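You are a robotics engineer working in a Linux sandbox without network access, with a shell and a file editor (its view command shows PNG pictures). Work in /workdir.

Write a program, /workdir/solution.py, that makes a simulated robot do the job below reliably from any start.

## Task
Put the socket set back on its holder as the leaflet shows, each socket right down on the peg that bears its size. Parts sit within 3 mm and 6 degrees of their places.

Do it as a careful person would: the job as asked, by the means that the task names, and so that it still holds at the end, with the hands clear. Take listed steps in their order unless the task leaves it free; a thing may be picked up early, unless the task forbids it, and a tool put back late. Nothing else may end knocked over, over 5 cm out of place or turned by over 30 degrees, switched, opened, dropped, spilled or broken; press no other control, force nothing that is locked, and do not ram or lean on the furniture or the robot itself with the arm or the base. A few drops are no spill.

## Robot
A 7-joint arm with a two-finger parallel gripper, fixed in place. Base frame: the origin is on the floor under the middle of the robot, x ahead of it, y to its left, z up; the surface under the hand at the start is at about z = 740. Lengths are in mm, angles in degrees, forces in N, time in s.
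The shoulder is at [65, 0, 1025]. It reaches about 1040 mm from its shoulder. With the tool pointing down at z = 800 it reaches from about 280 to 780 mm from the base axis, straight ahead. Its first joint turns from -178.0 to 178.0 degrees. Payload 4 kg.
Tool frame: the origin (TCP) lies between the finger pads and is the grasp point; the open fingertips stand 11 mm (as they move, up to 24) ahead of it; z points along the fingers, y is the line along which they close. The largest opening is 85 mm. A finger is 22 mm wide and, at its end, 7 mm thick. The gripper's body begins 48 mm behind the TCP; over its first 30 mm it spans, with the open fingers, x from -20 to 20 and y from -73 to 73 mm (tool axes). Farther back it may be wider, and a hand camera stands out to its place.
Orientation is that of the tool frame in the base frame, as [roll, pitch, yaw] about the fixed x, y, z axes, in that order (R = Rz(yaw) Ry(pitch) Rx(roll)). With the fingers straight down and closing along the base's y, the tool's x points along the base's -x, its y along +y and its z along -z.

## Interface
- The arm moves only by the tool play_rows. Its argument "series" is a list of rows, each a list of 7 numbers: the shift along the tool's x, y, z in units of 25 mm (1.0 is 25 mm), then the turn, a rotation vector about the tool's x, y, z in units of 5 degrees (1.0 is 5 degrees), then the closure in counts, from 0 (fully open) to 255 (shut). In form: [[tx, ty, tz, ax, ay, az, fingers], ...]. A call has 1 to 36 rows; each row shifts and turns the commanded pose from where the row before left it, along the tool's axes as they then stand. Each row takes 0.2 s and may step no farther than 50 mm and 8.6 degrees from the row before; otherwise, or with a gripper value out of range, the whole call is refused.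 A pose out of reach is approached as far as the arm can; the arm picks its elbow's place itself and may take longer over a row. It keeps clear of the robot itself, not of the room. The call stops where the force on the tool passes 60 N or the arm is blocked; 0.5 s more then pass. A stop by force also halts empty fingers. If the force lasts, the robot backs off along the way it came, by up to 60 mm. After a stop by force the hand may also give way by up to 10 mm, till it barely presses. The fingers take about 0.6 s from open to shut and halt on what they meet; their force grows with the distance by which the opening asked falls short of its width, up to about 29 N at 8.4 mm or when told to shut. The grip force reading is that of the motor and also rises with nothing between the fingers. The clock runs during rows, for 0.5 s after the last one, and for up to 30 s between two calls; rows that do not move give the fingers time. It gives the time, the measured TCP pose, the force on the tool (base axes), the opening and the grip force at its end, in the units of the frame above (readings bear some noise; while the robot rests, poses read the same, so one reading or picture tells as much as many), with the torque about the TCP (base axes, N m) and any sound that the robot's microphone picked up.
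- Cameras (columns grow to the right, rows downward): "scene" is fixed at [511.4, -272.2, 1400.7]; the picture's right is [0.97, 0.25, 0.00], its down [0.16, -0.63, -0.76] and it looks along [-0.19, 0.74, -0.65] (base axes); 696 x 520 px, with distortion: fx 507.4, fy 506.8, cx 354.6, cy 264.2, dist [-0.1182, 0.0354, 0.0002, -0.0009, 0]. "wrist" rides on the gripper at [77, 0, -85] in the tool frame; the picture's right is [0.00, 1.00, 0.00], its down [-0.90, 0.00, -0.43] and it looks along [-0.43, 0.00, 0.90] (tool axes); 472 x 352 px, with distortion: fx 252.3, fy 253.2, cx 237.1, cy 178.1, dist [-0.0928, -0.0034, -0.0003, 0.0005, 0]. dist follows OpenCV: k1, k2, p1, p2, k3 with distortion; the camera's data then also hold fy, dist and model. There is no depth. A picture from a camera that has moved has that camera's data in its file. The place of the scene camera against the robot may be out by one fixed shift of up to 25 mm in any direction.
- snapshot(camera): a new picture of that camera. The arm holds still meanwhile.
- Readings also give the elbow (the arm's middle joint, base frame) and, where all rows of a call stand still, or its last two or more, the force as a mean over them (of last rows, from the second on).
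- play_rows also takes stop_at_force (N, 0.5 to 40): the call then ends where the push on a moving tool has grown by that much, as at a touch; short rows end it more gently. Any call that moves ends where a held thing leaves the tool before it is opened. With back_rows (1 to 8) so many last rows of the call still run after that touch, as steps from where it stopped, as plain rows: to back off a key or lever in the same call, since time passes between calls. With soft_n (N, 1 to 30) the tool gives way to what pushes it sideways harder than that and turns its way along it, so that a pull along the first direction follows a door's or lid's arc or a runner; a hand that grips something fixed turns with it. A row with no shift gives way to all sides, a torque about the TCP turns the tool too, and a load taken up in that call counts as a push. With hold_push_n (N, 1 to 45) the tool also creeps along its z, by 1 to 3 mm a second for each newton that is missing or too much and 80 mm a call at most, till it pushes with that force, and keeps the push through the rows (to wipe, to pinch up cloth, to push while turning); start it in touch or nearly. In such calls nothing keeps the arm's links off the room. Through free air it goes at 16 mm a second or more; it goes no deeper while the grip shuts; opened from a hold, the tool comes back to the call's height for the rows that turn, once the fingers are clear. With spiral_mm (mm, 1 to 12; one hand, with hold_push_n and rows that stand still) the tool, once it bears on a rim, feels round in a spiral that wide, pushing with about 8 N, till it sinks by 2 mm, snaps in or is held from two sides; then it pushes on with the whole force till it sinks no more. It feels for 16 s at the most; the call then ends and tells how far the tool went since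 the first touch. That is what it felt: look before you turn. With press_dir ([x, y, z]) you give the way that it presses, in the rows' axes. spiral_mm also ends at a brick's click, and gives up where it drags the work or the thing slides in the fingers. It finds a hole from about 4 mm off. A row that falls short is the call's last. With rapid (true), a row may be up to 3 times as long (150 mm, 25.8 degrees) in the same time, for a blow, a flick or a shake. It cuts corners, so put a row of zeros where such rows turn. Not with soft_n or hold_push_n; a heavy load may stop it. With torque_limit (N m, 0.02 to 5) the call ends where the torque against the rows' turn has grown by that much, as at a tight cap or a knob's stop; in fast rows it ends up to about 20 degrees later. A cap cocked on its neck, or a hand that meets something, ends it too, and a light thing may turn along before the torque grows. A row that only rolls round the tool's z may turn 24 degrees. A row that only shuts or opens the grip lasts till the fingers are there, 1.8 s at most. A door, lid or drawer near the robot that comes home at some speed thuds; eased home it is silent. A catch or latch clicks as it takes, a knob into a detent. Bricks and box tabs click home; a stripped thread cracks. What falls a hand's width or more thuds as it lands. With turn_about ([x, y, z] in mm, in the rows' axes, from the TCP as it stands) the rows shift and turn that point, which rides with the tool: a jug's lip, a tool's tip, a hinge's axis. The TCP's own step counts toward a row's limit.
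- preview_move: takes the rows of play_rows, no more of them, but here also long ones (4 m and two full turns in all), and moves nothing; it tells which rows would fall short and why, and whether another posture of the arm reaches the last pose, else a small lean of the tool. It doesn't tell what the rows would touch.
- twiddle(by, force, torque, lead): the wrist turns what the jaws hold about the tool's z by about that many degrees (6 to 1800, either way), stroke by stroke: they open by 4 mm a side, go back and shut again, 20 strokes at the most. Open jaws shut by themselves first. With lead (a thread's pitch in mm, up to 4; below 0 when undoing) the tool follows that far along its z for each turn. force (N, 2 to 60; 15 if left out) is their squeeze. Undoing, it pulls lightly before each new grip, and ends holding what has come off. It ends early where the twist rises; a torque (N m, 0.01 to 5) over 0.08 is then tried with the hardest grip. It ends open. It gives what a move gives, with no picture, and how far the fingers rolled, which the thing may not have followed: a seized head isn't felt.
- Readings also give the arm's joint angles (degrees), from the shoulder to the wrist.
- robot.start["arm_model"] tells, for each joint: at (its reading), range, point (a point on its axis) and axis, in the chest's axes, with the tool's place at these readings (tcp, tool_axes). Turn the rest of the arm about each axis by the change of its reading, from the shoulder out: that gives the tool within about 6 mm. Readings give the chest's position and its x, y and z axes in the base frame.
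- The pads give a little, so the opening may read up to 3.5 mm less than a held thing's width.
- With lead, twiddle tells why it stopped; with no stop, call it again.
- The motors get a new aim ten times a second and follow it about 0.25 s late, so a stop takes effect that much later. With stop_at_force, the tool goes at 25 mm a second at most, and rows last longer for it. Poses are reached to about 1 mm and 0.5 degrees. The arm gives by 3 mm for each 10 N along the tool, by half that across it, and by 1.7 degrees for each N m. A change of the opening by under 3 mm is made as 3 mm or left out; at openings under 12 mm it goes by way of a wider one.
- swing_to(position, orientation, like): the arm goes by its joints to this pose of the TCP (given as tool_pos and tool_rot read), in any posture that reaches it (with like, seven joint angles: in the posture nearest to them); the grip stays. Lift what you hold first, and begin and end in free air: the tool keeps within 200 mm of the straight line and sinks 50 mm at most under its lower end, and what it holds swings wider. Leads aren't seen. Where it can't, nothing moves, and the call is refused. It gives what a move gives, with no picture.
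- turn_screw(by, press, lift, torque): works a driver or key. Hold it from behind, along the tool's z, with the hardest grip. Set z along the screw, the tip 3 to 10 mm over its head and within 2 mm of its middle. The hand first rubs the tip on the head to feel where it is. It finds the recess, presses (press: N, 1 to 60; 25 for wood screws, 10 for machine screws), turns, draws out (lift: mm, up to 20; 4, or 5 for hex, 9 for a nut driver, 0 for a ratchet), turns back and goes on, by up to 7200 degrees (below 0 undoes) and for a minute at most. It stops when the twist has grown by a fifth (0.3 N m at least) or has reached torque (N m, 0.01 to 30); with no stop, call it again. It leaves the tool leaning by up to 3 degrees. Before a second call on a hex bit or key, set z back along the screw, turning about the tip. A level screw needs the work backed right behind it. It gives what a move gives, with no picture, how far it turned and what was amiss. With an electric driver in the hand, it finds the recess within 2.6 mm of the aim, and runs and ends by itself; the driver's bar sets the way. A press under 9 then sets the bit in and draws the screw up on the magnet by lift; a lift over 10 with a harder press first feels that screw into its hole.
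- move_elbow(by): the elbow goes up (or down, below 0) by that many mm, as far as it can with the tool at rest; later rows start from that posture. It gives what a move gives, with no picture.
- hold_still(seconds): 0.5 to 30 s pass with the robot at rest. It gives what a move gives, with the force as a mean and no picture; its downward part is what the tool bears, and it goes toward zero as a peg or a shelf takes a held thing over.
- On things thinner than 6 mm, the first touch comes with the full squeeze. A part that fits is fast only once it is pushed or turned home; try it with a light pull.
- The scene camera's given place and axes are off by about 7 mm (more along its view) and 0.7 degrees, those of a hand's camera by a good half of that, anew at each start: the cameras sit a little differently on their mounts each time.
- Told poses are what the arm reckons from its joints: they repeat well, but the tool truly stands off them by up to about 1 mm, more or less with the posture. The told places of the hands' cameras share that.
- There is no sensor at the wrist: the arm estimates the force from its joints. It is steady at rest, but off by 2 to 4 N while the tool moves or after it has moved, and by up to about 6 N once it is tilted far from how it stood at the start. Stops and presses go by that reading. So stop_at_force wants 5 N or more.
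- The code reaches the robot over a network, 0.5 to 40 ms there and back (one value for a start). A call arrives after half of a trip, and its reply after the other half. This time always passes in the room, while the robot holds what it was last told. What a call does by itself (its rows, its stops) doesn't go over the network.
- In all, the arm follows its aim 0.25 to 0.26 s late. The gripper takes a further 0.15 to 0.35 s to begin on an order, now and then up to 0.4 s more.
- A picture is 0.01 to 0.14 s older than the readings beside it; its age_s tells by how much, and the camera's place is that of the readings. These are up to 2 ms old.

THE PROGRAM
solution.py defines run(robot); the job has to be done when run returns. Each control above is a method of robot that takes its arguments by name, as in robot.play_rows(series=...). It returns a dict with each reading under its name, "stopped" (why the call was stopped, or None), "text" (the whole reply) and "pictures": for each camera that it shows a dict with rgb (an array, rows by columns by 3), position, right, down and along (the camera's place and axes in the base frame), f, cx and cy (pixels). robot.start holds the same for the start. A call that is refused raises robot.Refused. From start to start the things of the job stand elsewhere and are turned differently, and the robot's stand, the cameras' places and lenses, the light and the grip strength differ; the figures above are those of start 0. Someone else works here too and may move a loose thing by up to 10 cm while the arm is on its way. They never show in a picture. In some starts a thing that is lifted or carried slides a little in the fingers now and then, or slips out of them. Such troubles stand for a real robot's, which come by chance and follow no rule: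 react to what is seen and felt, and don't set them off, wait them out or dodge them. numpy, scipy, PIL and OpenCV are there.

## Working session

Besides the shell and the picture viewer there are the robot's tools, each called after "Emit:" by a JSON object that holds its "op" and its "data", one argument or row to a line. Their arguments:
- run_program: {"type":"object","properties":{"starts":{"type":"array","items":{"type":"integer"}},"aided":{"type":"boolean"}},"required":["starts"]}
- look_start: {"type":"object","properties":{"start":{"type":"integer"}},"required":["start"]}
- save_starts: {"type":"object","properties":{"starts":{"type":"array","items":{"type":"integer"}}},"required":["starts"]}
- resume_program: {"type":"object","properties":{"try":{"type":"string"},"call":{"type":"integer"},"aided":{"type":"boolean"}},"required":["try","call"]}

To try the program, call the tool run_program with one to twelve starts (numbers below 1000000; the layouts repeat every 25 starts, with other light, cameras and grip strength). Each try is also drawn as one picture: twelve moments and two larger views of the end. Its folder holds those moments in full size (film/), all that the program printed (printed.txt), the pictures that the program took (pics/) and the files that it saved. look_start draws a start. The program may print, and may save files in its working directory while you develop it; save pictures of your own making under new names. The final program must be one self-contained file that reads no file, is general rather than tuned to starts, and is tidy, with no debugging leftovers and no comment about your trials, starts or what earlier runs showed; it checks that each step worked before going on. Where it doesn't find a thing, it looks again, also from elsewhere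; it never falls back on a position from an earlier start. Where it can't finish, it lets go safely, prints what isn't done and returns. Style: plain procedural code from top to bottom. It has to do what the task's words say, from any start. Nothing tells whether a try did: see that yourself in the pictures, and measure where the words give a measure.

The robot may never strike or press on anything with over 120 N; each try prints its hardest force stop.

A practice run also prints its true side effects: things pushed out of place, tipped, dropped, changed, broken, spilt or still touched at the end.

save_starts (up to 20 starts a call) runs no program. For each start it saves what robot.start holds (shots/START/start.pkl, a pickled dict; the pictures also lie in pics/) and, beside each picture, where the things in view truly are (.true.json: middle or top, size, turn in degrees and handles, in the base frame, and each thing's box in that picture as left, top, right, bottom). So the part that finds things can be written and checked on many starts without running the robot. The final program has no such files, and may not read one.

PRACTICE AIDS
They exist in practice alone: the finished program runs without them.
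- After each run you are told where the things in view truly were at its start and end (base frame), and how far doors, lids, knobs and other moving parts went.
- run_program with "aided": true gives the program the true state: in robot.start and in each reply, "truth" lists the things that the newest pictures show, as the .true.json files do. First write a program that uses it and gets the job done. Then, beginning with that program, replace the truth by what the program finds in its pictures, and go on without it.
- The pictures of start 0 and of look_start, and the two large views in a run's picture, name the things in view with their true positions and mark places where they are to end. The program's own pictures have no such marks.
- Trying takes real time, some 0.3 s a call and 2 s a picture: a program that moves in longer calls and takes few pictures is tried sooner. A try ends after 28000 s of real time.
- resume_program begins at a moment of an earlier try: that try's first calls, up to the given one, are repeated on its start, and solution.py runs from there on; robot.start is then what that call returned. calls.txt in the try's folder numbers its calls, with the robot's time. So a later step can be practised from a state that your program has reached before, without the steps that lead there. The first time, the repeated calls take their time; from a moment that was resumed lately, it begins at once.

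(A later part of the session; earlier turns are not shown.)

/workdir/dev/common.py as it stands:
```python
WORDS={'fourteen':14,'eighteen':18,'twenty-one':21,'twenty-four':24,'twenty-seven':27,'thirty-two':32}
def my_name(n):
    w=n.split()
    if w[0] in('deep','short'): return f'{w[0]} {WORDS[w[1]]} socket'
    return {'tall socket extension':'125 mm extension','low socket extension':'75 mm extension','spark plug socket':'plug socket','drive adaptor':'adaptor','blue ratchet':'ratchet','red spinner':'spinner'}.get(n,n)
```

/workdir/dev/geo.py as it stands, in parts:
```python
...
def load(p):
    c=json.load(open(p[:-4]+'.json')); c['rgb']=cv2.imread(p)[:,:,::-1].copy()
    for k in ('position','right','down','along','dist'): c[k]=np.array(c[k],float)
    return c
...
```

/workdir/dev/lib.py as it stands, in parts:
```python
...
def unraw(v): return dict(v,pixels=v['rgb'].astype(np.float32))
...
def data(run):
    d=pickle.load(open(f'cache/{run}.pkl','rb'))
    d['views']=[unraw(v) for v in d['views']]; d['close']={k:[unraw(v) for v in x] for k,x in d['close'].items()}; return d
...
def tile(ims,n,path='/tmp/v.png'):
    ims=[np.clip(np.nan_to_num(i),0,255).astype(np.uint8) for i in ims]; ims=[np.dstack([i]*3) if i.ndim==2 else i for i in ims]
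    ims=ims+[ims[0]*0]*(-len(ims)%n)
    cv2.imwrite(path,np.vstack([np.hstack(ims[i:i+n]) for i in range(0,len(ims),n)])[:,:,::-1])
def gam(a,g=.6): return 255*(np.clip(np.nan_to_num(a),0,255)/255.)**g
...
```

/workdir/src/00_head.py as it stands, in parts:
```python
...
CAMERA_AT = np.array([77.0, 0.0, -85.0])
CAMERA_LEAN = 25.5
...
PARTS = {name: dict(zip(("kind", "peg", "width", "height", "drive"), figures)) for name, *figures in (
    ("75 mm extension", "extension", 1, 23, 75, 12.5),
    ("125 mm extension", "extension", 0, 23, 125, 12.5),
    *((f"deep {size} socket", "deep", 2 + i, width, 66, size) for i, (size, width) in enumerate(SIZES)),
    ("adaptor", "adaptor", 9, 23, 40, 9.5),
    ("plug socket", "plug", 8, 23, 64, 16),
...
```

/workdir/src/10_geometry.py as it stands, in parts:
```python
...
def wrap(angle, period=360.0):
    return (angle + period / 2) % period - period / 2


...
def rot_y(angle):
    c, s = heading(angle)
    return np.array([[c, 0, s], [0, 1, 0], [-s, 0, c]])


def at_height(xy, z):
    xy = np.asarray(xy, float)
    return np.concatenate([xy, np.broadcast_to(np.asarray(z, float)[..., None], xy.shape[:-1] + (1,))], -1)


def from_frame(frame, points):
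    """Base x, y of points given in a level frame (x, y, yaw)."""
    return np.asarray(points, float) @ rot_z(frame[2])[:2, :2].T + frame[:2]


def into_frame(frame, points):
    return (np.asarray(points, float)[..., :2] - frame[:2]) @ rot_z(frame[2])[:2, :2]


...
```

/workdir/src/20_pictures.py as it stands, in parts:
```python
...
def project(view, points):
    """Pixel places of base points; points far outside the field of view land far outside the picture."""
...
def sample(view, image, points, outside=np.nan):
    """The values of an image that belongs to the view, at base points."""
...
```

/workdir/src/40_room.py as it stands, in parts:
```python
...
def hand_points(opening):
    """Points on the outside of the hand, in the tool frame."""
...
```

Emit:
{"op": "run_program", "data": {
  "starts": [1,3,4,6,7,8,9,10,14,16,17,18],
  "aided": true
}}

```text
start 1: the program ran to its end; ended at 208 s after 173 calls; force stops 0; side effects: none; picture: runs/012_start1/film.png
truly, at the start (base frame, mm): deep fourteen socket middle [523.0, 298.0, 773.0], turned 144.0 degrees; short fourteen socket middle [603.0, 340.0, 759.0], turned -113.0 degrees; deep eighteen socket middle [96.0, 591.0, 773.0], turned -126.0 degrees; short eighteen socket middle [501.0, 351.0, 759.0], turned 87.0 degrees; deep twenty-one socket middle [535.0, 389.0, 773.0], turned 137.0 degrees; short twenty-one socket middle [456.0, 286.0, 759.0], turned -176.0 degrees; deep twenty-four socket middle [113.0, 666.0, 773.0], turned 153.0 degrees; short twenty-four socket middle [217.0, 722.0, 759.0], turned -18.0 degrees; deep twenty-seven socket middle [283.0, 685.0, 773.0], turned -82.0 degrees; short twenty-seven socket middle [378.0, 143.0, 759.0], turned 40.0 degrees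; deep thirty-two socket middle [308.0, 195.0, 773.0], turned -65.0 degrees; short thirty-two socket middle [-24.0, 644.0, 759.0], turned 18.0 degrees; tall socket extension middle [180.0, 589.0, 803.0], turned -81.0 degrees; low socket extension middle [483.0, 121.0, 778.0], turned 151.0 degrees; spark plug socket middle [173.0, 786.0, 772.0], turned -16.0 degrees; drive adaptor middle [68.0, 485.0, 760.0], turned -71.0 degrees
truly, at the end (base frame, mm): deep fourteen socket middle [523.0, 298.0, 773.0], turned 144.0 degrees; short fourteen socket middle [603.0, 340.0, 759.0], turned -113.0 degrees; deep eighteen socket middle [96.0, 591.0, 773.0], turned -126.0 degrees; short eighteen socket middle [501.0, 351.0, 759.0], turned 87.0 degrees; deep twenty-one socket middle [535.0, 389.0, 773.0], turned 137.0 degrees; short twenty-one socket middle [456.0, 286.0, 759.0], turned -176.0 degrees; deep twenty-four socket middle [113.0, 666.0, 773.0], turned 153.0 degrees; short twenty-four socket middle [217.0, 722.0, 759.0], turned -18.0 degrees; deep twenty-seven socket middle [283.0, 685.0, 773.0], turned -82.0 degrees; short twenty-seven socket middle [378.0, 143.0, 759.0], turned 40.0 degrees; deep thirty-two socket middle [308.0, 195.0, 773.0], turned -65.0 degrees; short thirty-two socket middle [-24.0, 644.0, 759.0], turned 18.0 degrees; tall socket extension middle [180.0, 589.0, 803.0], turned -81.0 degrees; spark plug socket middle [173.0, 786.0, 772.0], turned -16.0 degrees; drive adaptor middle [68.0, 485.0, 760.0], turned -71.0 degrees; blue ratchet middle [259.0, 343.0, 758.0], turned -43.0 degrees

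start 3: the program ran to its end; ended at 216 s after 175 calls; force stops 0; side effects: none; picture: runs/012_start3/film.png
truly, at the start (base frame, mm): deep fourteen socket middle [641.0, -240.0, 773.0], turned 9.0 degrees; short fourteen socket middle [541.0, -243.0, 759.0], turned 37.0 degrees; deep eighteen socket middle [473.0, 268.0, 773.0], turned 71.0 degrees; short eighteen socket middle [541.0, -170.0, 759.0], turned 47.0 degrees; deep twenty-one socket middle [609.0, -171.0, 773.0], turned 159.0 degrees; short twenty-one socket middle [442.0, -153.0, 759.0], turned -110.0 degrees; deep twenty-four socket middle [385.0, 388.0, 773.0], turned -51.0 degrees; short twenty-four socket middle [651.0, 227.0, 759.0], turned -32.0 degrees; deep twenty-seven socket middle [581.0, 281.0, 773.0], turned -87.0 degrees; short twenty-seven socket middle [455.0, -236.0, 759.0], turned 147.0 degrees; deep thirty-two socket middle [329.0, -296.0, 773.0], turned 0.0 degrees; short thirty-two socket middle [312.0, 436.0, 759.0], turned 129.0 degrees; tall socket extension middle [319.0, 160.0, 803.0], turned -98.0 degrees; low socket extension middle [340.0, -136.0, 778.0], turned 31.0 degrees; spark plug socket middle [545.0, 364.0, 772.0], turned 102.0 degrees; drive adaptor middle [663.0, 123.0, 760.0], turned 7.0 degrees
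truly, at the end (base frame, mm): deep fourteen socket middle [641.0, -240.0, 773.0], turned 9.0 degrees; short fourteen socket middle [541.0, -243.0, 759.0], turned 37.0 degrees; deep eighteen socket middle [473.0, 268.0, 773.0], turned 71.0 degrees; short eighteen socket middle [541.0, -170.0, 759.0], turned 47.0 degrees; deep twenty-one socket middle [609.0, -171.0, 773.0], turned 159.0 degrees; short twenty-one socket middle [442.0, -153.0, 759.0], turned -110.0 degrees; deep twenty-four socket middle [385.0, 388.0, 773.0], turned -51.0 degrees; short twenty-four socket middle [651.0, 227.0, 759.0], turned -32.0 degrees; deep twenty-seven socket middle [581.0, 281.0, 773.0], turned -87.0 degrees; short twenty-seven socket middle [455.0, -236.0, 759.0], turned 147.0 degrees; deep thirty-two socket middle [329.0, -296.0, 773.0], turned 0.0 degrees; short thirty-two socket middle [312.0, 436.0, 759.0], turned 129.0 degrees; tall socket extension middle [319.0, 160.0, 803.0], turned -98.0 degrees; low socket extension middle [340.0, -136.0, 778.0], turned 31.0 degrees; spark plug socket middle [545.0, 364.0, 772.0], turned 102.0 degrees; drive adaptor middle [663.0, 123.0, 760.0], turned 7.0 degrees

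start 4: the program ran to its end; ended at 217 s after 176 calls; force stops 0; side effects: none; picture: runs/012_start4/film.png
truly, at the start (base frame, mm): deep fourteen socket middle [554.0, 198.0, 773.0], turned -170.0 degrees; short fourteen socket middle [750.0, 325.0, 759.0], turned 87.0 degrees; deep eighteen socket middle [184.0, 385.0, 773.0], turned -44.0 degrees; short eighteen socket middle [674.0, 320.0, 759.0], turned -88.0 degrees; deep twenty-one socket middle [624.0, 441.0, 773.0], turned -33.0 degrees; short twenty-one socket middle [439.0, 230.0, 759.0], turned -84.0 degrees; deep twenty-four socket middle [122.0, 589.0, 773.0], turned -41.0 degrees; short twenty-four socket middle [323.0, 667.0, 759.0], turned -156.0 degrees; deep twenty-seven socket middle [290.0, 584.0, 773.0], turned -104.0 degrees; short twenty-seven socket middle [599.0, 274.0, 759.0], turned -141.0 degrees; deep thirty-two socket middle [514.0, 75.0, 773.0], turned -115.0 degrees; short thirty-two socket middle [155.0, 491.0, 759.0], turned -102.0 degrees; tall socket extension middle [223.0, 513.0, 803.0], turned -86.0 degrees; low socket extension middle [468.0, 169.0, 778.0], turned 44.0 degrees; spark plug socket middle [246.0, 676.0, 772.0], turned 33.0 degrees; drive adaptor middle [425.0, 616.0, 760.0], turned 57.0 degrees
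truly, at the end (base frame, mm): deep fourteen socket middle [554.0, 198.0, 773.0], turned -170.0 degrees; short fourteen socket middle [750.0, 325.0, 759.0], turned 87.0 degrees; deep eighteen socket middle [184.0, 385.0, 773.0], turned -44.0 degrees; short eighteen socket middle [674.0, 320.0, 759.0], turned -88.0 degrees; deep twenty-one socket middle [624.0, 441.0, 773.0], turned -33.0 degrees; short twenty-one socket middle [439.0, 230.0, 759.0], turned -84.0 degrees; deep twenty-four socket middle [122.0, 589.0, 773.0], turned -41.0 degrees; short twenty-four socket middle [323.0, 667.0, 759.0], turned -156.0 degrees; deep twenty-seven socket middle [290.0, 584.0, 773.0], turned -104.0 degrees; short twenty-seven socket middle [599.0, 274.0, 759.0], turned -141.0 degrees; deep thirty-two socket middle [514.0, 75.0, 773.0], turned -115.0 degrees; short thirty-two socket middle [155.0, 491.0, 759.0], turned -102.0 degrees; tall socket extension middle [223.0, 513.0, 803.0], turned -86.0 degrees; low socket extension middle [468.0, 169.0, 778.0], turned 44.0 degrees; spark plug socket middle [246.0, 676.0, 772.0], turned 33.0 degrees; drive adaptor middle [425.0, 616.0, 760.0], turned 57.0 degrees

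start 6: the program ran to its end; ended at 213 s after 175 calls; force stops 0; side effects: none; picture: runs/012_start6/film.png
truly, at the start (base frame, mm): deep fourteen socket middle [540.0, 167.0, 773.0], turned 172.0 degrees; short fourteen socket middle [655.0, 360.0, 759.0], turned -45.0 degrees; deep eighteen socket middle [117.0, 502.0, 773.0], turned -142.0 degrees; short eighteen socket middle [555.0, 307.0, 759.0], turned 161.0 degrees; deep twenty-one socket middle [601.0, 388.0, 773.0], turned 96.0 degrees; short twenty-one socket middle [309.0, 241.0, 759.0], turned 69.0 degrees; deep twenty-four socket middle [141.0, 456.0, 773.0], turned -48.0 degrees; short twenty-four socket middle [310.0, 685.0, 759.0], turned -34.0 degrees; deep twenty-seven socket middle [257.0, 652.0, 773.0], turned 34.0 degrees; short twenty-seven socket middle [603.0, 270.0, 759.0], turned -111.0 degrees; deep thirty-two socket middle [419.0, 191.0, 773.0], turned -154.0 degrees; short thirty-two socket middle [-35.0, 619.0, 759.0], turned 50.0 degrees; tall socket extension middle [162.0, 611.0, 803.0], turned -82.0 degrees; low socket extension middle [757.0, 314.0, 778.0], turned 137.0 degrees; spark plug socket middle [198.0, 707.0, 772.0], turned -37.0 degrees; drive adaptor middle [128.0, 770.0, 760.0], turned 162.0 degrees
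truly, at the end (base frame, mm): deep fourteen socket middle [540.0, 167.0, 773.0], turned 172.0 degrees; deep eighteen socket middle [117.0, 502.0, 773.0], turned -142.0 degrees; short eighteen socket middle [555.0, 307.0, 759.0], turned 161.0 degrees; short twenty-one socket middle [309.0, 241.0, 759.0], turned 69.0 degrees; deep twenty-four socket middle [141.0, 456.0, 773.0], turned -48.0 degrees; short twenty-four socket middle [310.0, 685.0, 759.0], turned -34.0 degrees; deep twenty-seven socket middle [257.0, 652.0, 773.0], turned 34.0 degrees; short twenty-seven socket middle [603.0, 270.0, 759.0], turned -111.0 degrees; deep thirty-two socket middle [419.0, 191.0, 773.0], turned -154.0 degrees; short thirty-two socket middle [-35.0, 619.0, 759.0], turned 50.0 degrees; tall socket extension middle [162.0, 611.0, 803.0], turned -82.0 degrees; spark plug socket middle [198.0, 707.0, 772.0], turned -37.0 degrees; drive adaptor middle [128.0, 770.0, 760.0], turned 162.0 degrees; blue ratchet middle [315.0, 344.0, 758.0], turned -47.0 degrees; red spinner middle [199.0, 341.0, 753.0], turned -47.0 degrees; duster middle [-82.0, 806.0, 757.0], its own corners [[-227.0, 792.0, 752.0], [-82.0, 653.0, 745.0], [33.0, 766.0, 745.0], [-99.0, 950.0, 745.0]], 34% lying open

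start 7: the program ran to its end; ended at 213 s after 175 calls; force stops 0; side effects: none; picture: runs/012_start7/film.png
truly, at the start (base frame, mm): deep fourteen socket middle [705.0, 276.0, 773.0], turned -50.0 degrees; short fourteen socket middle [586.0, 336.0, 759.0], turned 54.0 degrees; deep eighteen socket middle [94.0, 627.0, 773.0], turned 102.0 degrees; short eighteen socket middle [535.0, 305.0, 759.0], turned -107.0 degrees; deep twenty-one socket middle [674.0, 340.0, 773.0], turned 147.0 degrees; short twenty-one socket middle [515.0, 242.0, 759.0], turned -176.0 degrees; deep twenty-four socket middle [128.0, 713.0, 773.0], turned 130.0 degrees; short twenty-four socket middle [316.0, 802.0, 759.0], turned 54.0 degrees; deep twenty-seven socket middle [246.0, 612.0, 773.0], turned 174.0 degrees; short twenty-seven socket middle [597.0, 202.0, 759.0], turned 173.0 degrees; deep thirty-two socket middle [489.0, 147.0, 773.0], turned -10.0 degrees; short thirty-two socket middle [7.0, 574.0, 759.0], turned -167.0 degrees; tall socket extension middle [145.0, 502.0, 803.0], turned -107.0 degrees; low socket extension middle [412.0, 235.0, 778.0], turned 0.0 degrees; spark plug socket middle [144.0, 580.0, 772.0], turned 123.0 degrees; drive adaptor middle [61.0, 735.0, 760.0], turned -61.0 degrees
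truly, at the end (base frame, mm): deep fourteen socket middle [705.0, 276.0, 773.0], turned -50.0 degrees; short fourteen socket middle [586.0, 336.0, 759.0], turned 54.0 degrees; deep eighteen socket middle [94.0, 627.0, 773.0], turned 102.0 degrees; short eighteen socket middle [535.0, 305.0, 759.0], turned -107.0 degrees; deep twenty-one socket middle [674.0, 340.0, 773.0], turned 147.0 degrees; short twenty-one socket middle [515.0, 242.0, 759.0], turned -176.0 degrees; deep twenty-four socket middle [128.0, 713.0, 773.0], turned 130.0 degrees; short twenty-four socket middle [316.0, 802.0, 759.0], turned 54.0 degrees; deep twenty-seven socket middle [246.0, 612.0, 773.0], turned 174.0 degrees; short twenty-seven socket middle [597.0, 202.0, 759.0], turned 173.0 degrees; deep thirty-two socket middle [489.0, 147.0, 773.0], turned -10.0 degrees; short thirty-two socket middle [7.0, 574.0, 759.0], turned -167.0 degrees; tall socket extension middle [145.0, 502.0, 803.0], turned -107.0 degrees; low socket extension middle [412.0, 235.0, 778.0], turned 0.0 degrees; spark plug socket middle [144.0, 580.0, 772.0], turned 123.0 degrees; drive adaptor middle [61.0, 735.0, 760.0], turned -61.0 degrees

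start 8: the program ran to its end; ended at 217 s after 175 calls; force stops 0; side effects: none; picture: runs/012_start8/film.png
truly, at the start (base frame, mm): deep fourteen socket middle [589.0, 355.0, 773.0], turned 120.0 degrees; short fourteen socket middle [537.0, 280.0, 759.0], turned -5.0 degrees; deep eighteen socket middle [117.0, 479.0, 773.0], turned 3.0 degrees; short eighteen socket middle [453.0, 276.0, 759.0], turned -99.0 degrees; deep twenty-one socket middle [529.0, 388.0, 773.0], turned -144.0 degrees; short twenty-one socket middle [368.0, 236.0, 759.0], turned 148.0 degrees; deep twenty-four socket middle [125.0, 682.0, 773.0], turned -123.0 degrees; short twenty-four socket middle [239.0, 726.0, 759.0], turned 76.0 degrees; deep twenty-seven socket middle [175.0, 592.0, 773.0], turned -40.0 degrees; short twenty-seven socket middle [483.0, 182.0, 759.0], turned -152.0 degrees; deep thirty-two socket middle [364.0, 151.0, 773.0], turned 47.0 degrees; short thirty-two socket middle [36.0, 587.0, 759.0], turned -105.0 degrees; tall socket extension middle [103.0, 555.0, 803.0], turned -88.0 degrees; low socket extension middle [559.0, 200.0, 778.0], turned 82.0 degrees; spark plug socket middle [60.0, 708.0, 772.0], turned 150.0 degrees; drive adaptor middle [228.0, 650.0, 760.0], turned -50.0 degrees
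truly, at the end (base frame, mm): deep fourteen socket middle [589.0, 355.0, 773.0], turned 120.0 degrees; short fourteen socket middle [537.0, 280.0, 759.0], turned -5.0 degrees; deep eighteen socket middle [117.0, 479.0, 773.0], turned 3.0 degrees; short eighteen socket middle [453.0, 276.0, 759.0], turned -99.0 degrees; deep twenty-one socket middle [529.0, 388.0, 773.0], turned -144.0 degrees; short twenty-one socket middle [368.0, 236.0, 759.0], turned 148.0 degrees; deep twenty-four socket middle [125.0, 682.0, 773.0], turned -123.0 degrees; short twenty-four socket middle [239.0, 726.0, 759.0], turned 76.0 degrees; deep twenty-seven socket middle [175.0, 592.0, 773.0], turned -40.0 degrees; short twenty-seven socket middle [483.0, 182.0, 759.0], turned -152.0 degrees; deep thirty-two socket middle [364.0, 151.0, 773.0], turned 47.0 degrees; short thirty-two socket middle [36.0, 587.0, 759.0], turned -105.0 degrees; tall socket extension middle [103.0, 555.0, 803.0], turned -88.0 degrees; low socket extension middle [559.0, 200.0, 778.0], turned 82.0 degrees; spark plug socket middle [60.0, 708.0, 772.0], turned 150.0 degrees; drive adaptor middle [228.0, 650.0, 760.0], turned -50.0 degrees

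start 9: the program ran to its end; ended at 216 s after 175 calls; force stops 0; side effects: none; picture: runs/012_start9/film.png
truly, at the start (base frame, mm): deep fourteen socket middle [371.0, 294.0, 773.0], turned 88.0 degrees; short fourteen socket middle [623.0, 429.0, 759.0], turned -149.0 degrees; deep eighteen socket middle [19.0, 524.0, 773.0], turned 44.0 degrees; short eighteen socket middle [518.0, 417.0, 759.0], turned -12.0 degrees; deep twenty-one socket middle [489.0, 485.0, 773.0], turned -128.0 degrees; short twenty-one socket middle [437.0, 241.0, 759.0], turned -125.0 degrees; deep twenty-four socket middle [25.0, 721.0, 773.0], turned -174.0 degrees; short twenty-four socket middle [283.0, 728.0, 759.0], turned 71.0 degrees; deep twenty-seven socket middle [204.0, 714.0, 773.0], turned -109.0 degrees; short twenty-seven socket middle [515.0, 222.0, 759.0], turned -120.0 degrees; deep thirty-two socket middle [391.0, 160.0, 773.0], turned -74.0 degrees; short thirty-two socket middle [-62.0, 608.0, 759.0], turned -92.0 degrees; tall socket extension middle [98.0, 593.0, 803.0], turned -69.0 degrees; low socket extension middle [402.0, 85.0, 778.0], turned 120.0 degrees; spark plug socket middle [68.0, 660.0, 772.0], turned -158.0 degrees; drive adaptor middle [357.0, 660.0, 760.0], turned 59.0 degrees
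truly, at the end (base frame, mm): deep fourteen socket middle [371.0, 294.0, 773.0], turned 88.0 degrees; short fourteen socket middle [623.0, 429.0, 759.0], turned -149.0 degrees; deep eighteen socket middle [19.0, 524.0, 773.0], turned 44.0 degrees; short eighteen socket middle [518.0, 417.0, 759.0], turned -12.0 degrees; deep twenty-one socket middle [489.0, 485.0, 773.0], turned -128.0 degrees; short twenty-one socket middle [481.0, 299.0, 759.0], turned -134.0 degrees; deep twenty-four socket middle [25.0, 721.0, 773.0], turned -174.0 degrees; short twenty-four socket middle [283.0, 728.0, 759.0], turned 71.0 degrees; deep twenty-seven socket middle [204.0, 714.0, 773.0], turned -109.0 degrees; short twenty-seven socket middle [515.0, 222.0, 759.0], turned -120.0 degrees; deep thirty-two socket middle [391.0, 160.0, 773.0], turned -74.0 degrees; short thirty-two socket middle [-62.0, 608.0, 759.0], turned -92.0 degrees; tall socket extension middle [98.0, 593.0, 803.0], turned -69.0 degrees; low socket extension middle [402.0, 85.0, 778.0], turned 120.0 degrees; spark plug socket middle [68.0, 660.0, 772.0], turned -158.0 degrees; drive adaptor middle [357.0, 660.0, 760.0], turned 59.0 degrees
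moved short 21 socket

start 10: the program ran to its end; ended at 212 s after 174 calls; force stops 0; side effects: none; picture: runs/012_start10/film.png
truly, at the start (base frame, mm): deep fourteen socket middle [643.0, 254.0, 773.0], turned 171.0 degrees; short fourteen socket middle [710.0, 383.0, 759.0], turned 177.0 degrees; deep eighteen socket middle [217.0, 571.0, 773.0], turned 14.0 degrees; short eighteen socket middle [652.0, 351.0, 759.0], turned -50.0 degrees; deep twenty-one socket middle [619.0, 466.0, 773.0], turned -83.0 degrees; short twenty-one socket middle [437.0, 211.0, 759.0], turned 156.0 degrees; deep twenty-four socket middle [216.0, 676.0, 773.0], turned 31.0 degrees; short twenty-four socket middle [400.0, 687.0, 759.0], turned 115.0 degrees; deep twenty-seven socket middle [296.0, 627.0, 773.0], turned -39.0 degrees; short twenty-seven socket middle [692.0, 209.0, 759.0], turned 27.0 degrees; deep thirty-two socket middle [497.0, 110.0, 773.0], turned -16.0 degrees; short thirty-two socket middle [73.0, 534.0, 759.0], turned -29.0 degrees; tall socket extension middle [178.0, 510.0, 803.0], turned -59.0 degrees; low socket extension middle [418.0, 145.0, 778.0], turned 3.0 degrees; spark plug socket middle [323.0, 717.0, 772.0], turned -48.0 degrees; drive adaptor middle [60.0, 633.0, 760.0], turned -172.0 degrees
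truly, at the end (base frame, mm): deep fourteen socket middle [643.0, 254.0, 773.0], turned 171.0 degrees; short fourteen socket middle [710.0, 383.0, 759.0], turned 177.0 degrees; deep eighteen socket middle [217.0, 571.0, 773.0], turned 14.0 degrees; short eighteen socket middle [652.0, 351.0, 759.0], turned -50.0 degrees; deep twenty-one socket middle [619.0, 466.0, 773.0], turned -83.0 degrees; short twenty-one socket middle [437.0, 211.0, 759.0], turned 156.0 degrees; deep twenty-four socket middle [216.0, 676.0, 773.0], turned 31.0 degrees; short twenty-four socket middle [453.0, 610.0, 759.0], turned 116.0 degrees; deep twenty-seven socket middle [296.0, 627.0, 773.0], turned -39.0 degrees; short twenty-seven socket middle [692.0, 209.0, 759.0], turned 27.0 degrees; deep thirty-two socket middle [497.0, 110.0, 773.0], turned -16.0 degrees; short thirty-two socket middle [73.0, 534.0, 759.0], turned -29.0 degrees; tall socket extension middle [178.0, 510.0, 803.0], turned -59.0 degrees; low socket extension middle [418.0, 145.0, 778.0], turned 3.0 degrees; spark plug socket middle [323.0, 717.0, 772.0], turned -48.0 degrees; drive adaptor middle [60.0, 633.0, 760.0], turned -172.0 degrees
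moved short 24 socket

start 14: the program ran to its end; ended at 216 s after 174 calls; force stops 0; side effects: none; picture: runs/012_start14/film.png
truly, at the start (base frame, mm): deep fourteen socket middle [405.0, -185.0, 773.0], turned 147.0 degrees; short fourteen socket middle [612.0, -299.0, 759.0], turned -128.0 degrees; deep eighteen socket middle [346.0, 301.0, 773.0], turned -118.0 degrees; short eighteen socket middle [551.0, -142.0, 759.0], turned 49.0 degrees; deep twenty-one socket middle [564.0, -203.0, 773.0], turned -116.0 degrees; short twenty-one socket middle [314.0, -168.0, 759.0], turned -77.0 degrees; deep twenty-four socket middle [416.0, 334.0, 773.0], turned 95.0 degrees; short twenty-four socket middle [636.0, 269.0, 759.0], turned 170.0 degrees; deep twenty-seven socket middle [491.0, 301.0, 773.0], turned -94.0 degrees; short twenty-seven socket middle [464.0, -264.0, 759.0], turned -150.0 degrees; deep thirty-two socket middle [327.0, -307.0, 773.0], turned 89.0 degrees; short thirty-two socket middle [316.0, 383.0, 759.0], turned -35.0 degrees; tall socket extension middle [508.0, 236.0, 803.0], turned -92.0 degrees; low socket extension middle [340.0, -109.0, 778.0], turned -150.0 degrees; spark plug socket middle [606.0, 331.0, 772.0], turned 10.0 degrees; drive adaptor middle [644.0, 171.0, 760.0], turned 7.0 degrees
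truly, at the end (base frame, mm): deep fourteen socket middle [405.0, -185.0, 773.0], turned 147.0 degrees; short fourteen socket middle [612.0, -299.0, 759.0], turned -128.0 degrees; deep eighteen socket middle [346.0, 301.0, 773.0], turned -118.0 degrees; short eighteen socket middle [551.0, -142.0, 759.0], turned 49.0 degrees; deep twenty-one socket middle [564.0, -203.0, 773.0], turned -116.0 degrees; short twenty-one socket middle [314.0, -168.0, 759.0], turned -77.0 degrees; deep twenty-four socket middle [416.0, 334.0, 773.0], turned 95.0 degrees; short twenty-four socket middle [636.0, 269.0, 759.0], turned 170.0 degrees; deep twenty-seven socket middle [491.0, 301.0, 773.0], turned -94.0 degrees; short twenty-seven socket middle [464.0, -264.0, 759.0], turned -150.0 degrees; deep thirty-two socket middle [327.0, -307.0, 773.0], turned 89.0 degrees; short thirty-two socket middle [316.0, 383.0, 759.0], turned -35.0 degrees; tall socket extension middle [508.0, 236.0, 803.0], turned -92.0 degrees; low socket extension middle [340.0, -109.0, 778.0], turned -150.0 degrees; spark plug socket middle [606.0, 331.0, 772.0], turned 10.0 degrees; drive adaptor middle [644.0, 171.0, 760.0], turned 7.0 degrees

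start 16: the program ran to its end; ended at 232 s after 178 calls; force stops 0; side effects: none; picture: runs/012_start16/film.png
truly, at the start (base frame, mm): deep fourteen socket middle [415.0, -137.0, 773.0], turned 55.0 degrees; short fourteen socket middle [670.0, -217.0, 759.0], turned 114.0 degrees; deep eighteen socket middle [296.0, 346.0, 773.0], turned -159.0 degrees; short eighteen socket middle [533.0, -140.0, 759.0], turned 85.0 degrees; deep twenty-one socket middle [611.0, -130.0, 773.0], turned 163.0 degrees; short twenty-one socket middle [483.0, -106.0, 759.0], turned -123.0 degrees; deep twenty-four socket middle [369.0, 494.0, 773.0], turned 35.0 degrees; short twenty-four socket middle [574.0, 376.0, 759.0], turned 74.0 degrees; deep twenty-seven socket middle [490.0, 367.0, 773.0], turned 78.0 degrees; short twenty-seven socket middle [374.0, -230.0, 759.0], turned -10.0 degrees; deep thirty-two socket middle [324.0, -131.0, 773.0], turned -103.0 degrees; short thirty-two socket middle [343.0, 423.0, 759.0], turned -115.0 degrees; tall socket extension middle [356.0, 307.0, 803.0], turned -98.0 degrees; low socket extension middle [547.0, -206.0, 778.0], turned -99.0 degrees; spark plug socket middle [488.0, 442.0, 772.0], turned 58.0 degrees; drive adaptor middle [673.0, 355.0, 760.0], turned 159.0 degrees
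truly, at the end (base frame, mm): deep fourteen socket middle [415.0, -137.0, 773.0], turned 55.0 degrees; short fourteen socket middle [670.0, -217.0, 759.0], turned 114.0 degrees; deep eighteen socket middle [296.0, 346.0, 773.0], turned -159.0 degrees; short eighteen socket middle [533.0, -140.0, 759.0], turned 85.0 degrees; deep twenty-one socket middle [611.0, -130.0, 773.0], turned 163.0 degrees; short twenty-one socket middle [483.0, -106.0, 759.0], turned -123.0 degrees; deep twenty-four socket middle [369.0, 494.0, 773.0], turned 35.0 degrees; short twenty-four socket middle [574.0, 376.0, 759.0], turned 74.0 degrees; deep twenty-seven socket middle [490.0, 367.0, 773.0], turned 78.0 degrees; short twenty-seven socket middle [374.0, -230.0, 759.0], turned -10.0 degrees; deep thirty-two socket middle [324.0, -131.0, 773.0], turned -103.0 degrees; short thirty-two socket middle [343.0, 423.0, 759.0], turned -115.0 degrees; tall socket extension middle [356.0, 307.0, 803.0], turned -98.0 degrees; low socket extension middle [547.0, -206.0, 778.0], turned -99.0 degrees; spark plug socket middle [488.0, 442.0, 772.0], turned 58.0 degrees; drive adaptor middle [673.0, 355.0, 760.0], turned 159.0 degrees

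start 17: the program ran to its end; ended at 220 s after 176 calls; force stops 0; side effects: none; picture: runs/012_start17/film.png
truly, at the start (base frame, mm): deep fourteen socket middle [630.0, 182.0, 773.0], turned 20.0 degrees; short fourteen socket middle [629.0, 300.0, 759.0], turned 100.0 degrees; deep eighteen socket middle [140.0, 530.0, 773.0], turned 160.0 degrees; short eighteen socket middle [584.0, 280.0, 759.0], turned -51.0 degrees; deep twenty-one socket middle [674.0, 351.0, 773.0], turned 24.0 degrees; short twenty-one socket middle [409.0, 225.0, 759.0], turned 91.0 degrees; deep twenty-four socket middle [194.0, 591.0, 773.0], turned -106.0 degrees; short twenty-four socket middle [328.0, 644.0, 759.0], turned -20.0 degrees; deep twenty-seven socket middle [289.0, 576.0, 773.0], turned -77.0 degrees; short twenty-seven socket middle [466.0, 151.0, 759.0], turned 153.0 degrees; deep thirty-two socket middle [526.0, 99.0, 773.0], turned 110.0 degrees; short thirty-two socket middle [24.0, 590.0, 759.0], turned -102.0 degrees; tall socket extension middle [229.0, 519.0, 803.0], turned -80.0 degrees; low socket extension middle [551.0, 167.0, 778.0], turned 107.0 degrees; spark plug socket middle [150.0, 631.0, 772.0], turned 34.0 degrees; drive adaptor middle [244.0, 631.0, 760.0], turned -40.0 degrees
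truly, at the end (base frame, mm): deep fourteen socket middle [630.0, 182.0, 773.0], turned 20.0 degrees; short fourteen socket middle [629.0, 300.0, 759.0], turned 100.0 degrees; deep eighteen socket middle [140.0, 530.0, 773.0], turned 160.0 degrees; short eighteen socket middle [584.0, 280.0, 759.0], turned -51.0 degrees; deep twenty-one socket middle [674.0, 351.0, 773.0], turned 24.0 degrees; short twenty-one socket middle [409.0, 225.0, 759.0], turned 91.0 degrees; deep twenty-four socket middle [194.0, 591.0, 773.0], turned -106.0 degrees; short twenty-four socket middle [328.0, 644.0, 759.0], turned -20.0 degrees; deep twenty-seven socket middle [289.0, 576.0, 773.0], turned -77.0 degrees; short twenty-seven socket middle [466.0, 151.0, 759.0], turned 153.0 degrees; deep thirty-two socket middle [472.0, 91.0, 773.0], turned 110.0 degrees; short thirty-two socket middle [24.0, 590.0, 759.0], turned -102.0 degrees; tall socket extension middle [229.0, 519.0, 803.0], turned -80.0 degrees; low socket extension middle [551.0, 167.0, 778.0], turned 107.0 degrees; spark plug socket middle [150.0, 631.0, 772.0], turned 34.0 degrees; drive adaptor middle [244.0, 631.0, 760.0], turned -40.0 degrees
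moved deep 32 socket

start 18: the program ran to its end; ended at 210 s after 174 calls; force stops 0; side effects: none; picture: runs/012_start18/film.png
truly, at the start (base frame, mm): deep fourteen socket middle [378.0, 313.0, 773.0], turned 51.0 degrees; short fourteen socket middle [526.0, 459.0, 759.0], turned 19.0 degrees; deep eighteen socket middle [-34.0, 515.0, 773.0], turned 110.0 degrees; short eighteen socket middle [515.0, 310.0, 759.0], turned 67.0 degrees; deep twenty-one socket middle [454.0, 518.0, 773.0], turned -83.0 degrees; short twenty-one socket middle [441.0, 307.0, 759.0], turned 22.0 degrees; deep twenty-four socket middle [18.0, 650.0, 773.0], turned 28.0 degrees; short twenty-four socket middle [303.0, 673.0, 759.0], turned -122.0 degrees; deep twenty-seven socket middle [163.0, 683.0, 773.0], turned -8.0 degrees; short twenty-seven socket middle [492.0, 229.0, 759.0], turned -97.0 degrees; deep thirty-two socket middle [436.0, 168.0, 773.0], turned -86.0 degrees; short thirty-two socket middle [-100.0, 608.0, 759.0], turned 142.0 degrees; tall socket extension middle [79.0, 619.0, 803.0], turned -89.0 degrees; low socket extension middle [452.0, 395.0, 778.0], turned 68.0 degrees; spark plug socket middle [274.0, 745.0, 772.0], turned -161.0 degrees; drive adaptor middle [50.0, 750.0, 760.0], turned -86.0 degrees
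truly, at the end (base frame, mm): deep fourteen socket middle [378.0, 313.0, 773.0], turned 51.0 degrees; short fourteen socket middle [526.0, 459.0, 759.0], turned 19.0 degrees; deep eighteen socket middle [-34.0, 515.0, 773.0], turned 110.0 degrees; short eighteen socket middle [515.0, 310.0, 759.0], turned 67.0 degrees; deep twenty-one socket middle [454.0, 518.0, 773.0], turned -83.0 degrees; short twenty-one socket middle [441.0, 307.0, 759.0], turned 22.0 degrees; deep twenty-four socket middle [18.0, 650.0, 773.0], turned 28.0 degrees; short twenty-four socket middle [303.0, 673.0, 759.0], turned -122.0 degrees; deep twenty-seven socket middle [163.0, 683.0, 773.0], turned -8.0 degrees; short twenty-seven socket middle [492.0, 229.0, 759.0], turned -97.0 degrees; deep thirty-two socket middle [436.0, 168.0, 773.0], turned -86.0 degrees; short thirty-two socket middle [-100.0, 608.0, 759.0], turned 142.0 degrees; tall socket extension middle [79.0, 619.0, 803.0], turned -89.0 degrees; low socket extension middle [452.0, 395.0, 778.0], turned 68.0 degrees; spark plug socket middle [274.0, 745.0, 772.0], turned -161.0 degrees; drive adaptor middle [50.0, 750.0, 760.0], turned -86.0 degrees
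```

```bash
cd /workdir && cat >> dev/lib.py <<'EOF'
NEW=[1,3,4,6,7,8,9,10,14,16,17,18]
def data2(s,run='012'):
    d=pickle.load(open(f'runs/{run}_start{s}/data.pkl','rb'))
    d['views']=[unraw(v) for v in d['views']]; d['close']={k:[unraw(v) for v in x] for k,x in d['close'].items()}; return d
EOF
cat > /tmp/a.py <<'EOF'
exec(open('dev/lib.py').read())
ims=[]
for s in NEW:
    d=data2(s); print(s,d['holder'],[ (n,into_frame(d['holder'],d['T'][n]['centre']).round(),round(wrap(d['T'][n]['yaw']-d['holder'][2])),d['T'][n]['size'],d['T'][n]['tilt']) for n in('ratchet','spinner') if n in d['T']],[k for k in d['T'] if k not in PARTS])
k=3
for s in (1,6):
  d=data2(s)
  for n in ('ratchet','spinner'):
    t=d['T'][n]
    for v in d['close'][n][::2]:
        U,V=np.meshgrid(np.arange(-140,140,1/k),np.arange(30,-30,-1/k))
        im=gam(sample(v,v['pixels'],at_height(from_frame(np.r_[t['centre'][:2],t['yaw']],np.dstack([U,V])),753),0)).copy()
        for u in range(-140,140,10): im[:(12 if u%50==0 else 5),(u+140)*k]=(255,255,0)
        ims.append(im); print(n,into_frame(np.r_[t['centre'][:2],t['yaw']],v['position']),v['position'][2]-753)
tile(ims,2)
EOF
python /tmp/a.py
```

```text
1 [274.58 631.09 -44.87] [] []
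3 [590.46 199.71 -90.05] [] []
4 [381.98 594.73 -45.02] [] []
6 [347.08 630.22 -45.03] [] []
7 [346.11 630.37 -44.97] [] []
8 [276.1  630.02 -45.12] [] []
9 [240.69 665.45 -45.02] [] []
10 [381.93 594.79 -45.01] [] []
14 [590.45 200.64 -89.98] [] []
16 [590.8  250.84 -90.04] [] []
17 [381.57 595.45 -44.95] [] []
18 [240.63 665.76 -45.04] [] []Traceback (most recent call last):
  File "/tmp/a.py", line 9, in <module>
    t=d['T'][n]
      ~~~~~~^^^
KeyError: 'ratchet'
```

View /tmp/v.png

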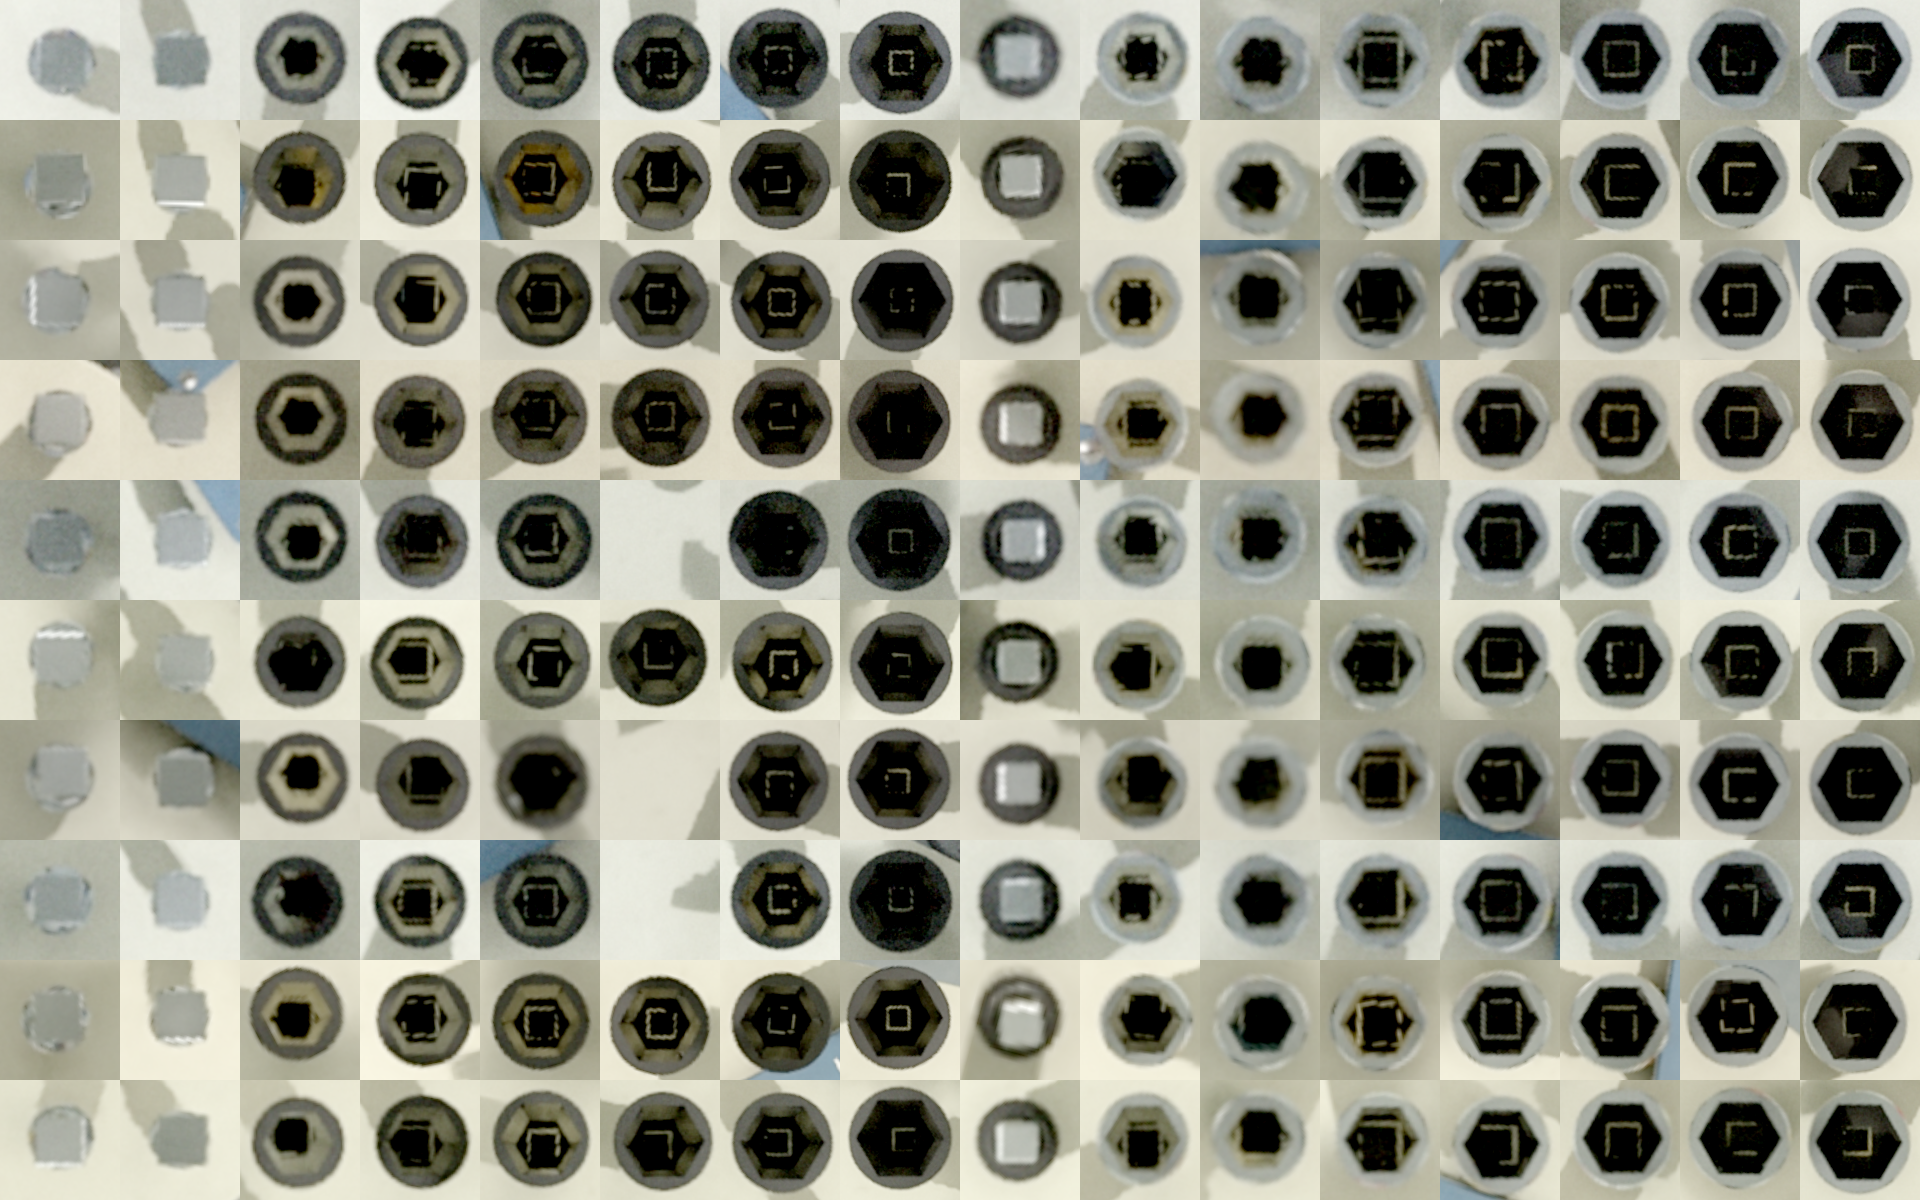

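```bash
cd /workdir && cat > /tmp/a.py <<'EOF'
exec(open('dev/lib.py').read())
ims=[]
k=3
for s,n,f in ((1,'r',(259,343,-43)),(6,'r',(315,344,-47)),(6,'s',(199,341,-47))):
    d=data2(s); f=np.array(f,float)
    print(into_frame(d['holder'],f))
    vs=sorted(d['views'],key=lambda v:np.linalg.norm(v['position'][:2]-f[:2]))[:4]
    for v in vs:
        U,V=np.meshgrid(np.arange(-140,140,1/k),np.arange(30,-30,-1/k))
        im=gam(sample(v,v['pixels'],at_height(from_frame(f,np.dstack([U,V])),753),0)).copy()
        for u in range(-140,140,10): im[:(12 if u%50==0 else 5),(u+140)*k]=(255,255,0)
        for u in range(-30,30,5): im[(u+30)*k,:6]=(255,255,0)
        ims.append(im); print(n,into_frame(f,v['position']),v['position'][2]-753)
tile(ims,2)
EOF
python /tmp/a.py
```

```text
[ 192.19 -215.18]
r [ 37.57 -60.39] 338.60473204978393
r [44.36 99.86] 338.61022594009114
r [-111.86  -53.01] 338.898488297265
r [-106.     85.64] 269.5285614292999
[ 179.82 -224.98]
r [-72.92 -23.25] 341.17361240883497
r [ 76.45 -16.17] 341.0730501741914
r [-84.22 128.14] 272.24048128489744
r [ 68.87 142.71] 339.97907745738985
[  99.97 -309.17]
s [ 3.99 63.63] 341.17361240883497
s [-145.56   56.65] 341.1787419747727
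s [153.37  70.72] 341.0730501741914
s [ -7.3  215.03] 272.24048128489744
```

View /tmp/v.png

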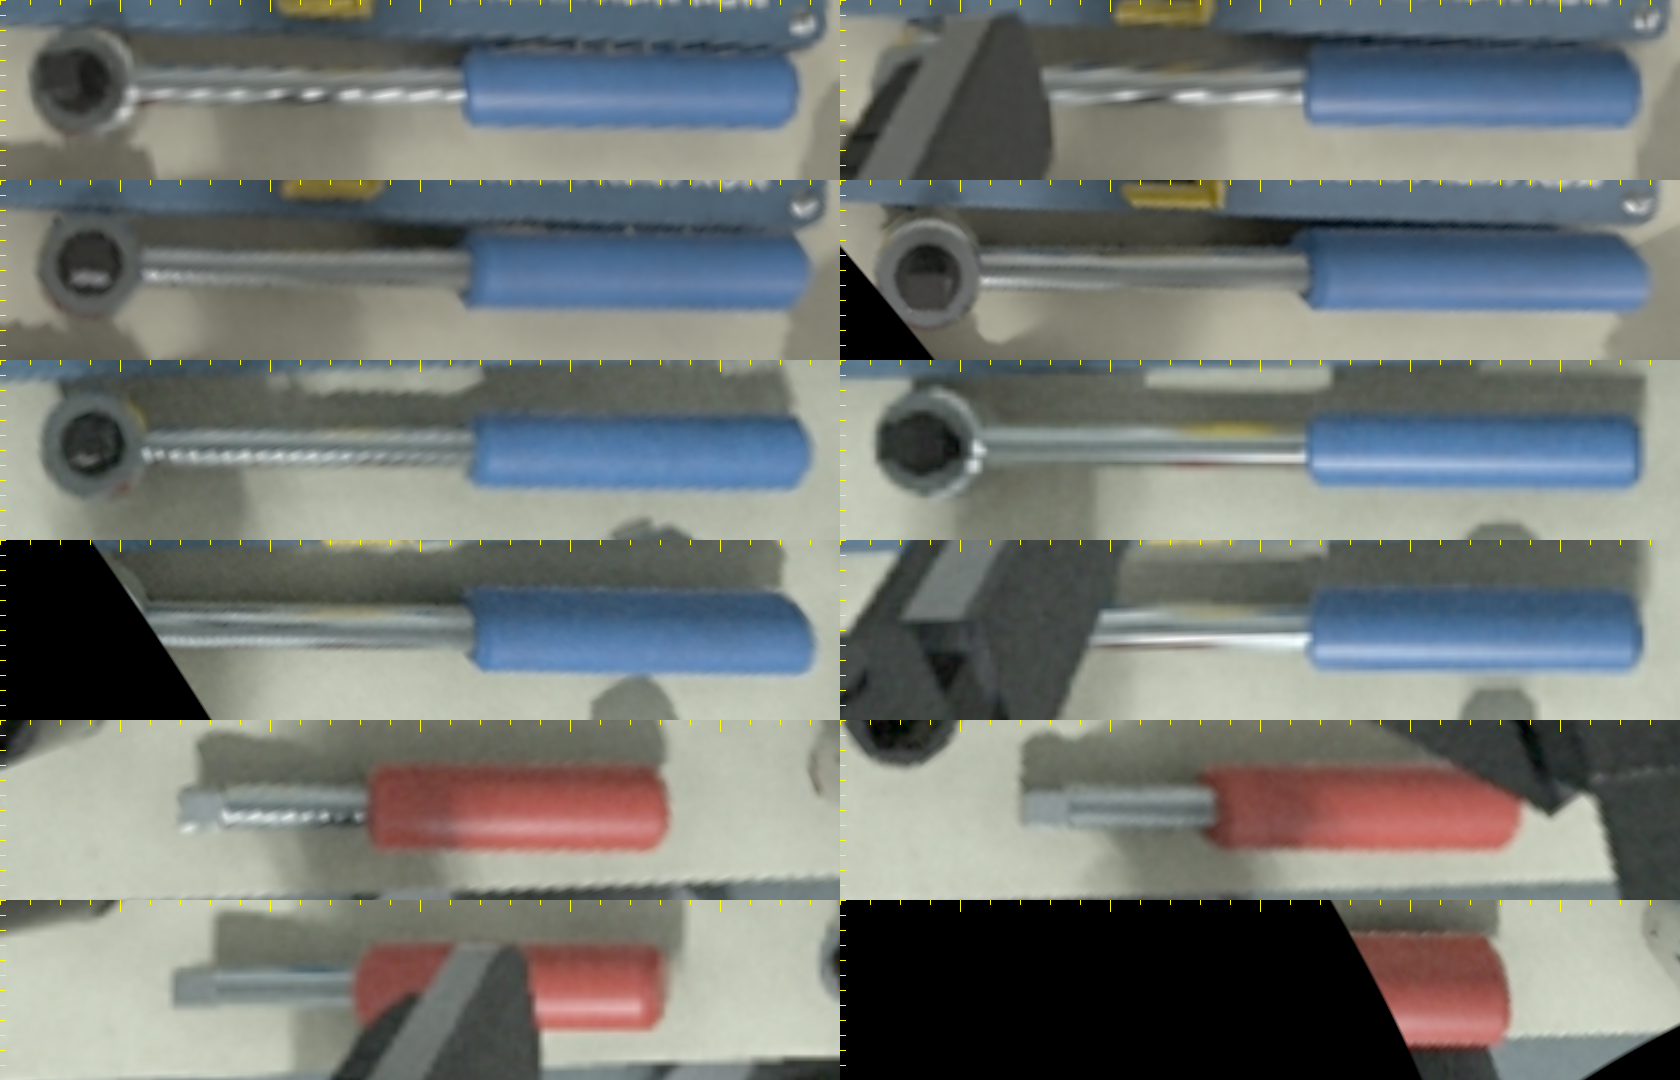

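```bash
cd /workdir && cat > dev/foc.py <<'EOF'
exec(open('dev/lib.py').read())
def finger_mask(view,opening=85.):
    cam=dict(view,position=CAMERA_AT,axes=np.array([[0,1,0],[-1,0,0],[0,0,1]])@rot_y(CAMERA_LEAN))
    pts=hand_points(opening); pts=pts[(pts[:,2]>-60)&(pts[:,0]<30)]
    mask=np.zeros(view['rgb'].shape[:2],np.uint8)
    for p in project(cam,pts).astype(int): cv2.circle(mask,tuple(map(int,p)),12,1,-1)
    return mask>0
def prep(v):
    lg=np.log(cv2.GaussianBlur(v['pixels'],(0,0),0.5)+15)
    lg[finger_mask(v)]=np.nan
    return dict(v,logs=lg)
def focus(views,grid,level,grain,eps=0.03):
    E=0;N=0;L=0
    for v in views:
        im=sample(v,v['logs'],at_height(grid,level))
        gx=cv2.Sobel(im,-1,1,0)/8/grain; gy=cv2.Sobel(im,-1,0,1)/8/grain
        ok=np.isfinite(gx[...,0]+gy[...,0]); gx[~ok]=0; gy[~ok]=0
        xx,yy,xy=[cv2.transform(a,np.full((1,3),1/3)) for a in (gx*gx,gy*gy,gx*gy)]
        e=np.dstack([xx-yy,2*xy])/(cv2.GaussianBlur(xx+yy,(0,0),2/grain)+eps**2)[...,None]
        E=E+e; N=N+ok; L=L+np.nan_to_num(im)
    return E/(N[...,None]+0.7).astype(np.float32),L/np.maximum(N,1)[...,None].astype(np.float32),N
def ring(E,r,grain,w=0.8):
    n=int((r+3)/grain); x,y=np.meshgrid(*[np.arange(-n,n+1)*grain]*2); rr=np.hypot(x,y); a=np.arctan2(y,x)
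    k=np.exp(-((rr-r)/w)**2/2); k/=k.sum()
    return cv2.filter2D(E[...,0],-1,(k*np.cos(2*a)).astype(np.float32))+cv2.filter2D(E[...,1],-1,(k*np.sin(2*a)).astype(np.float32))
if __name__=='__main__':
  for s in NEW:
    d=data2(s); views=[prep(v) for v in d['views']]
    grain=1.25
    U,V=np.meshgrid(np.arange(-330,570,grain),np.arange(-350,220,grain))
    grid=from_frame(d['holder'],np.dstack([U,V]))
    t=time.time()
    F={lv:focus(views,grid,740+lv,grain) for lv in (25,38,40,65,75,125)}
    pickle.dump((F,grid,d['T'],d['holder']),open(f'cache/F{s}.pkl','wb'))
  print(time.time()-t)
  tile([np.linalg.norm(F[l][0],axis=2)[::-1]*200 for l in (25,38,65,75,125)]+[F[38][2][::-1]*20],2)
EOF
python dev/foc.py
```

```text
5.4726433753967285
```

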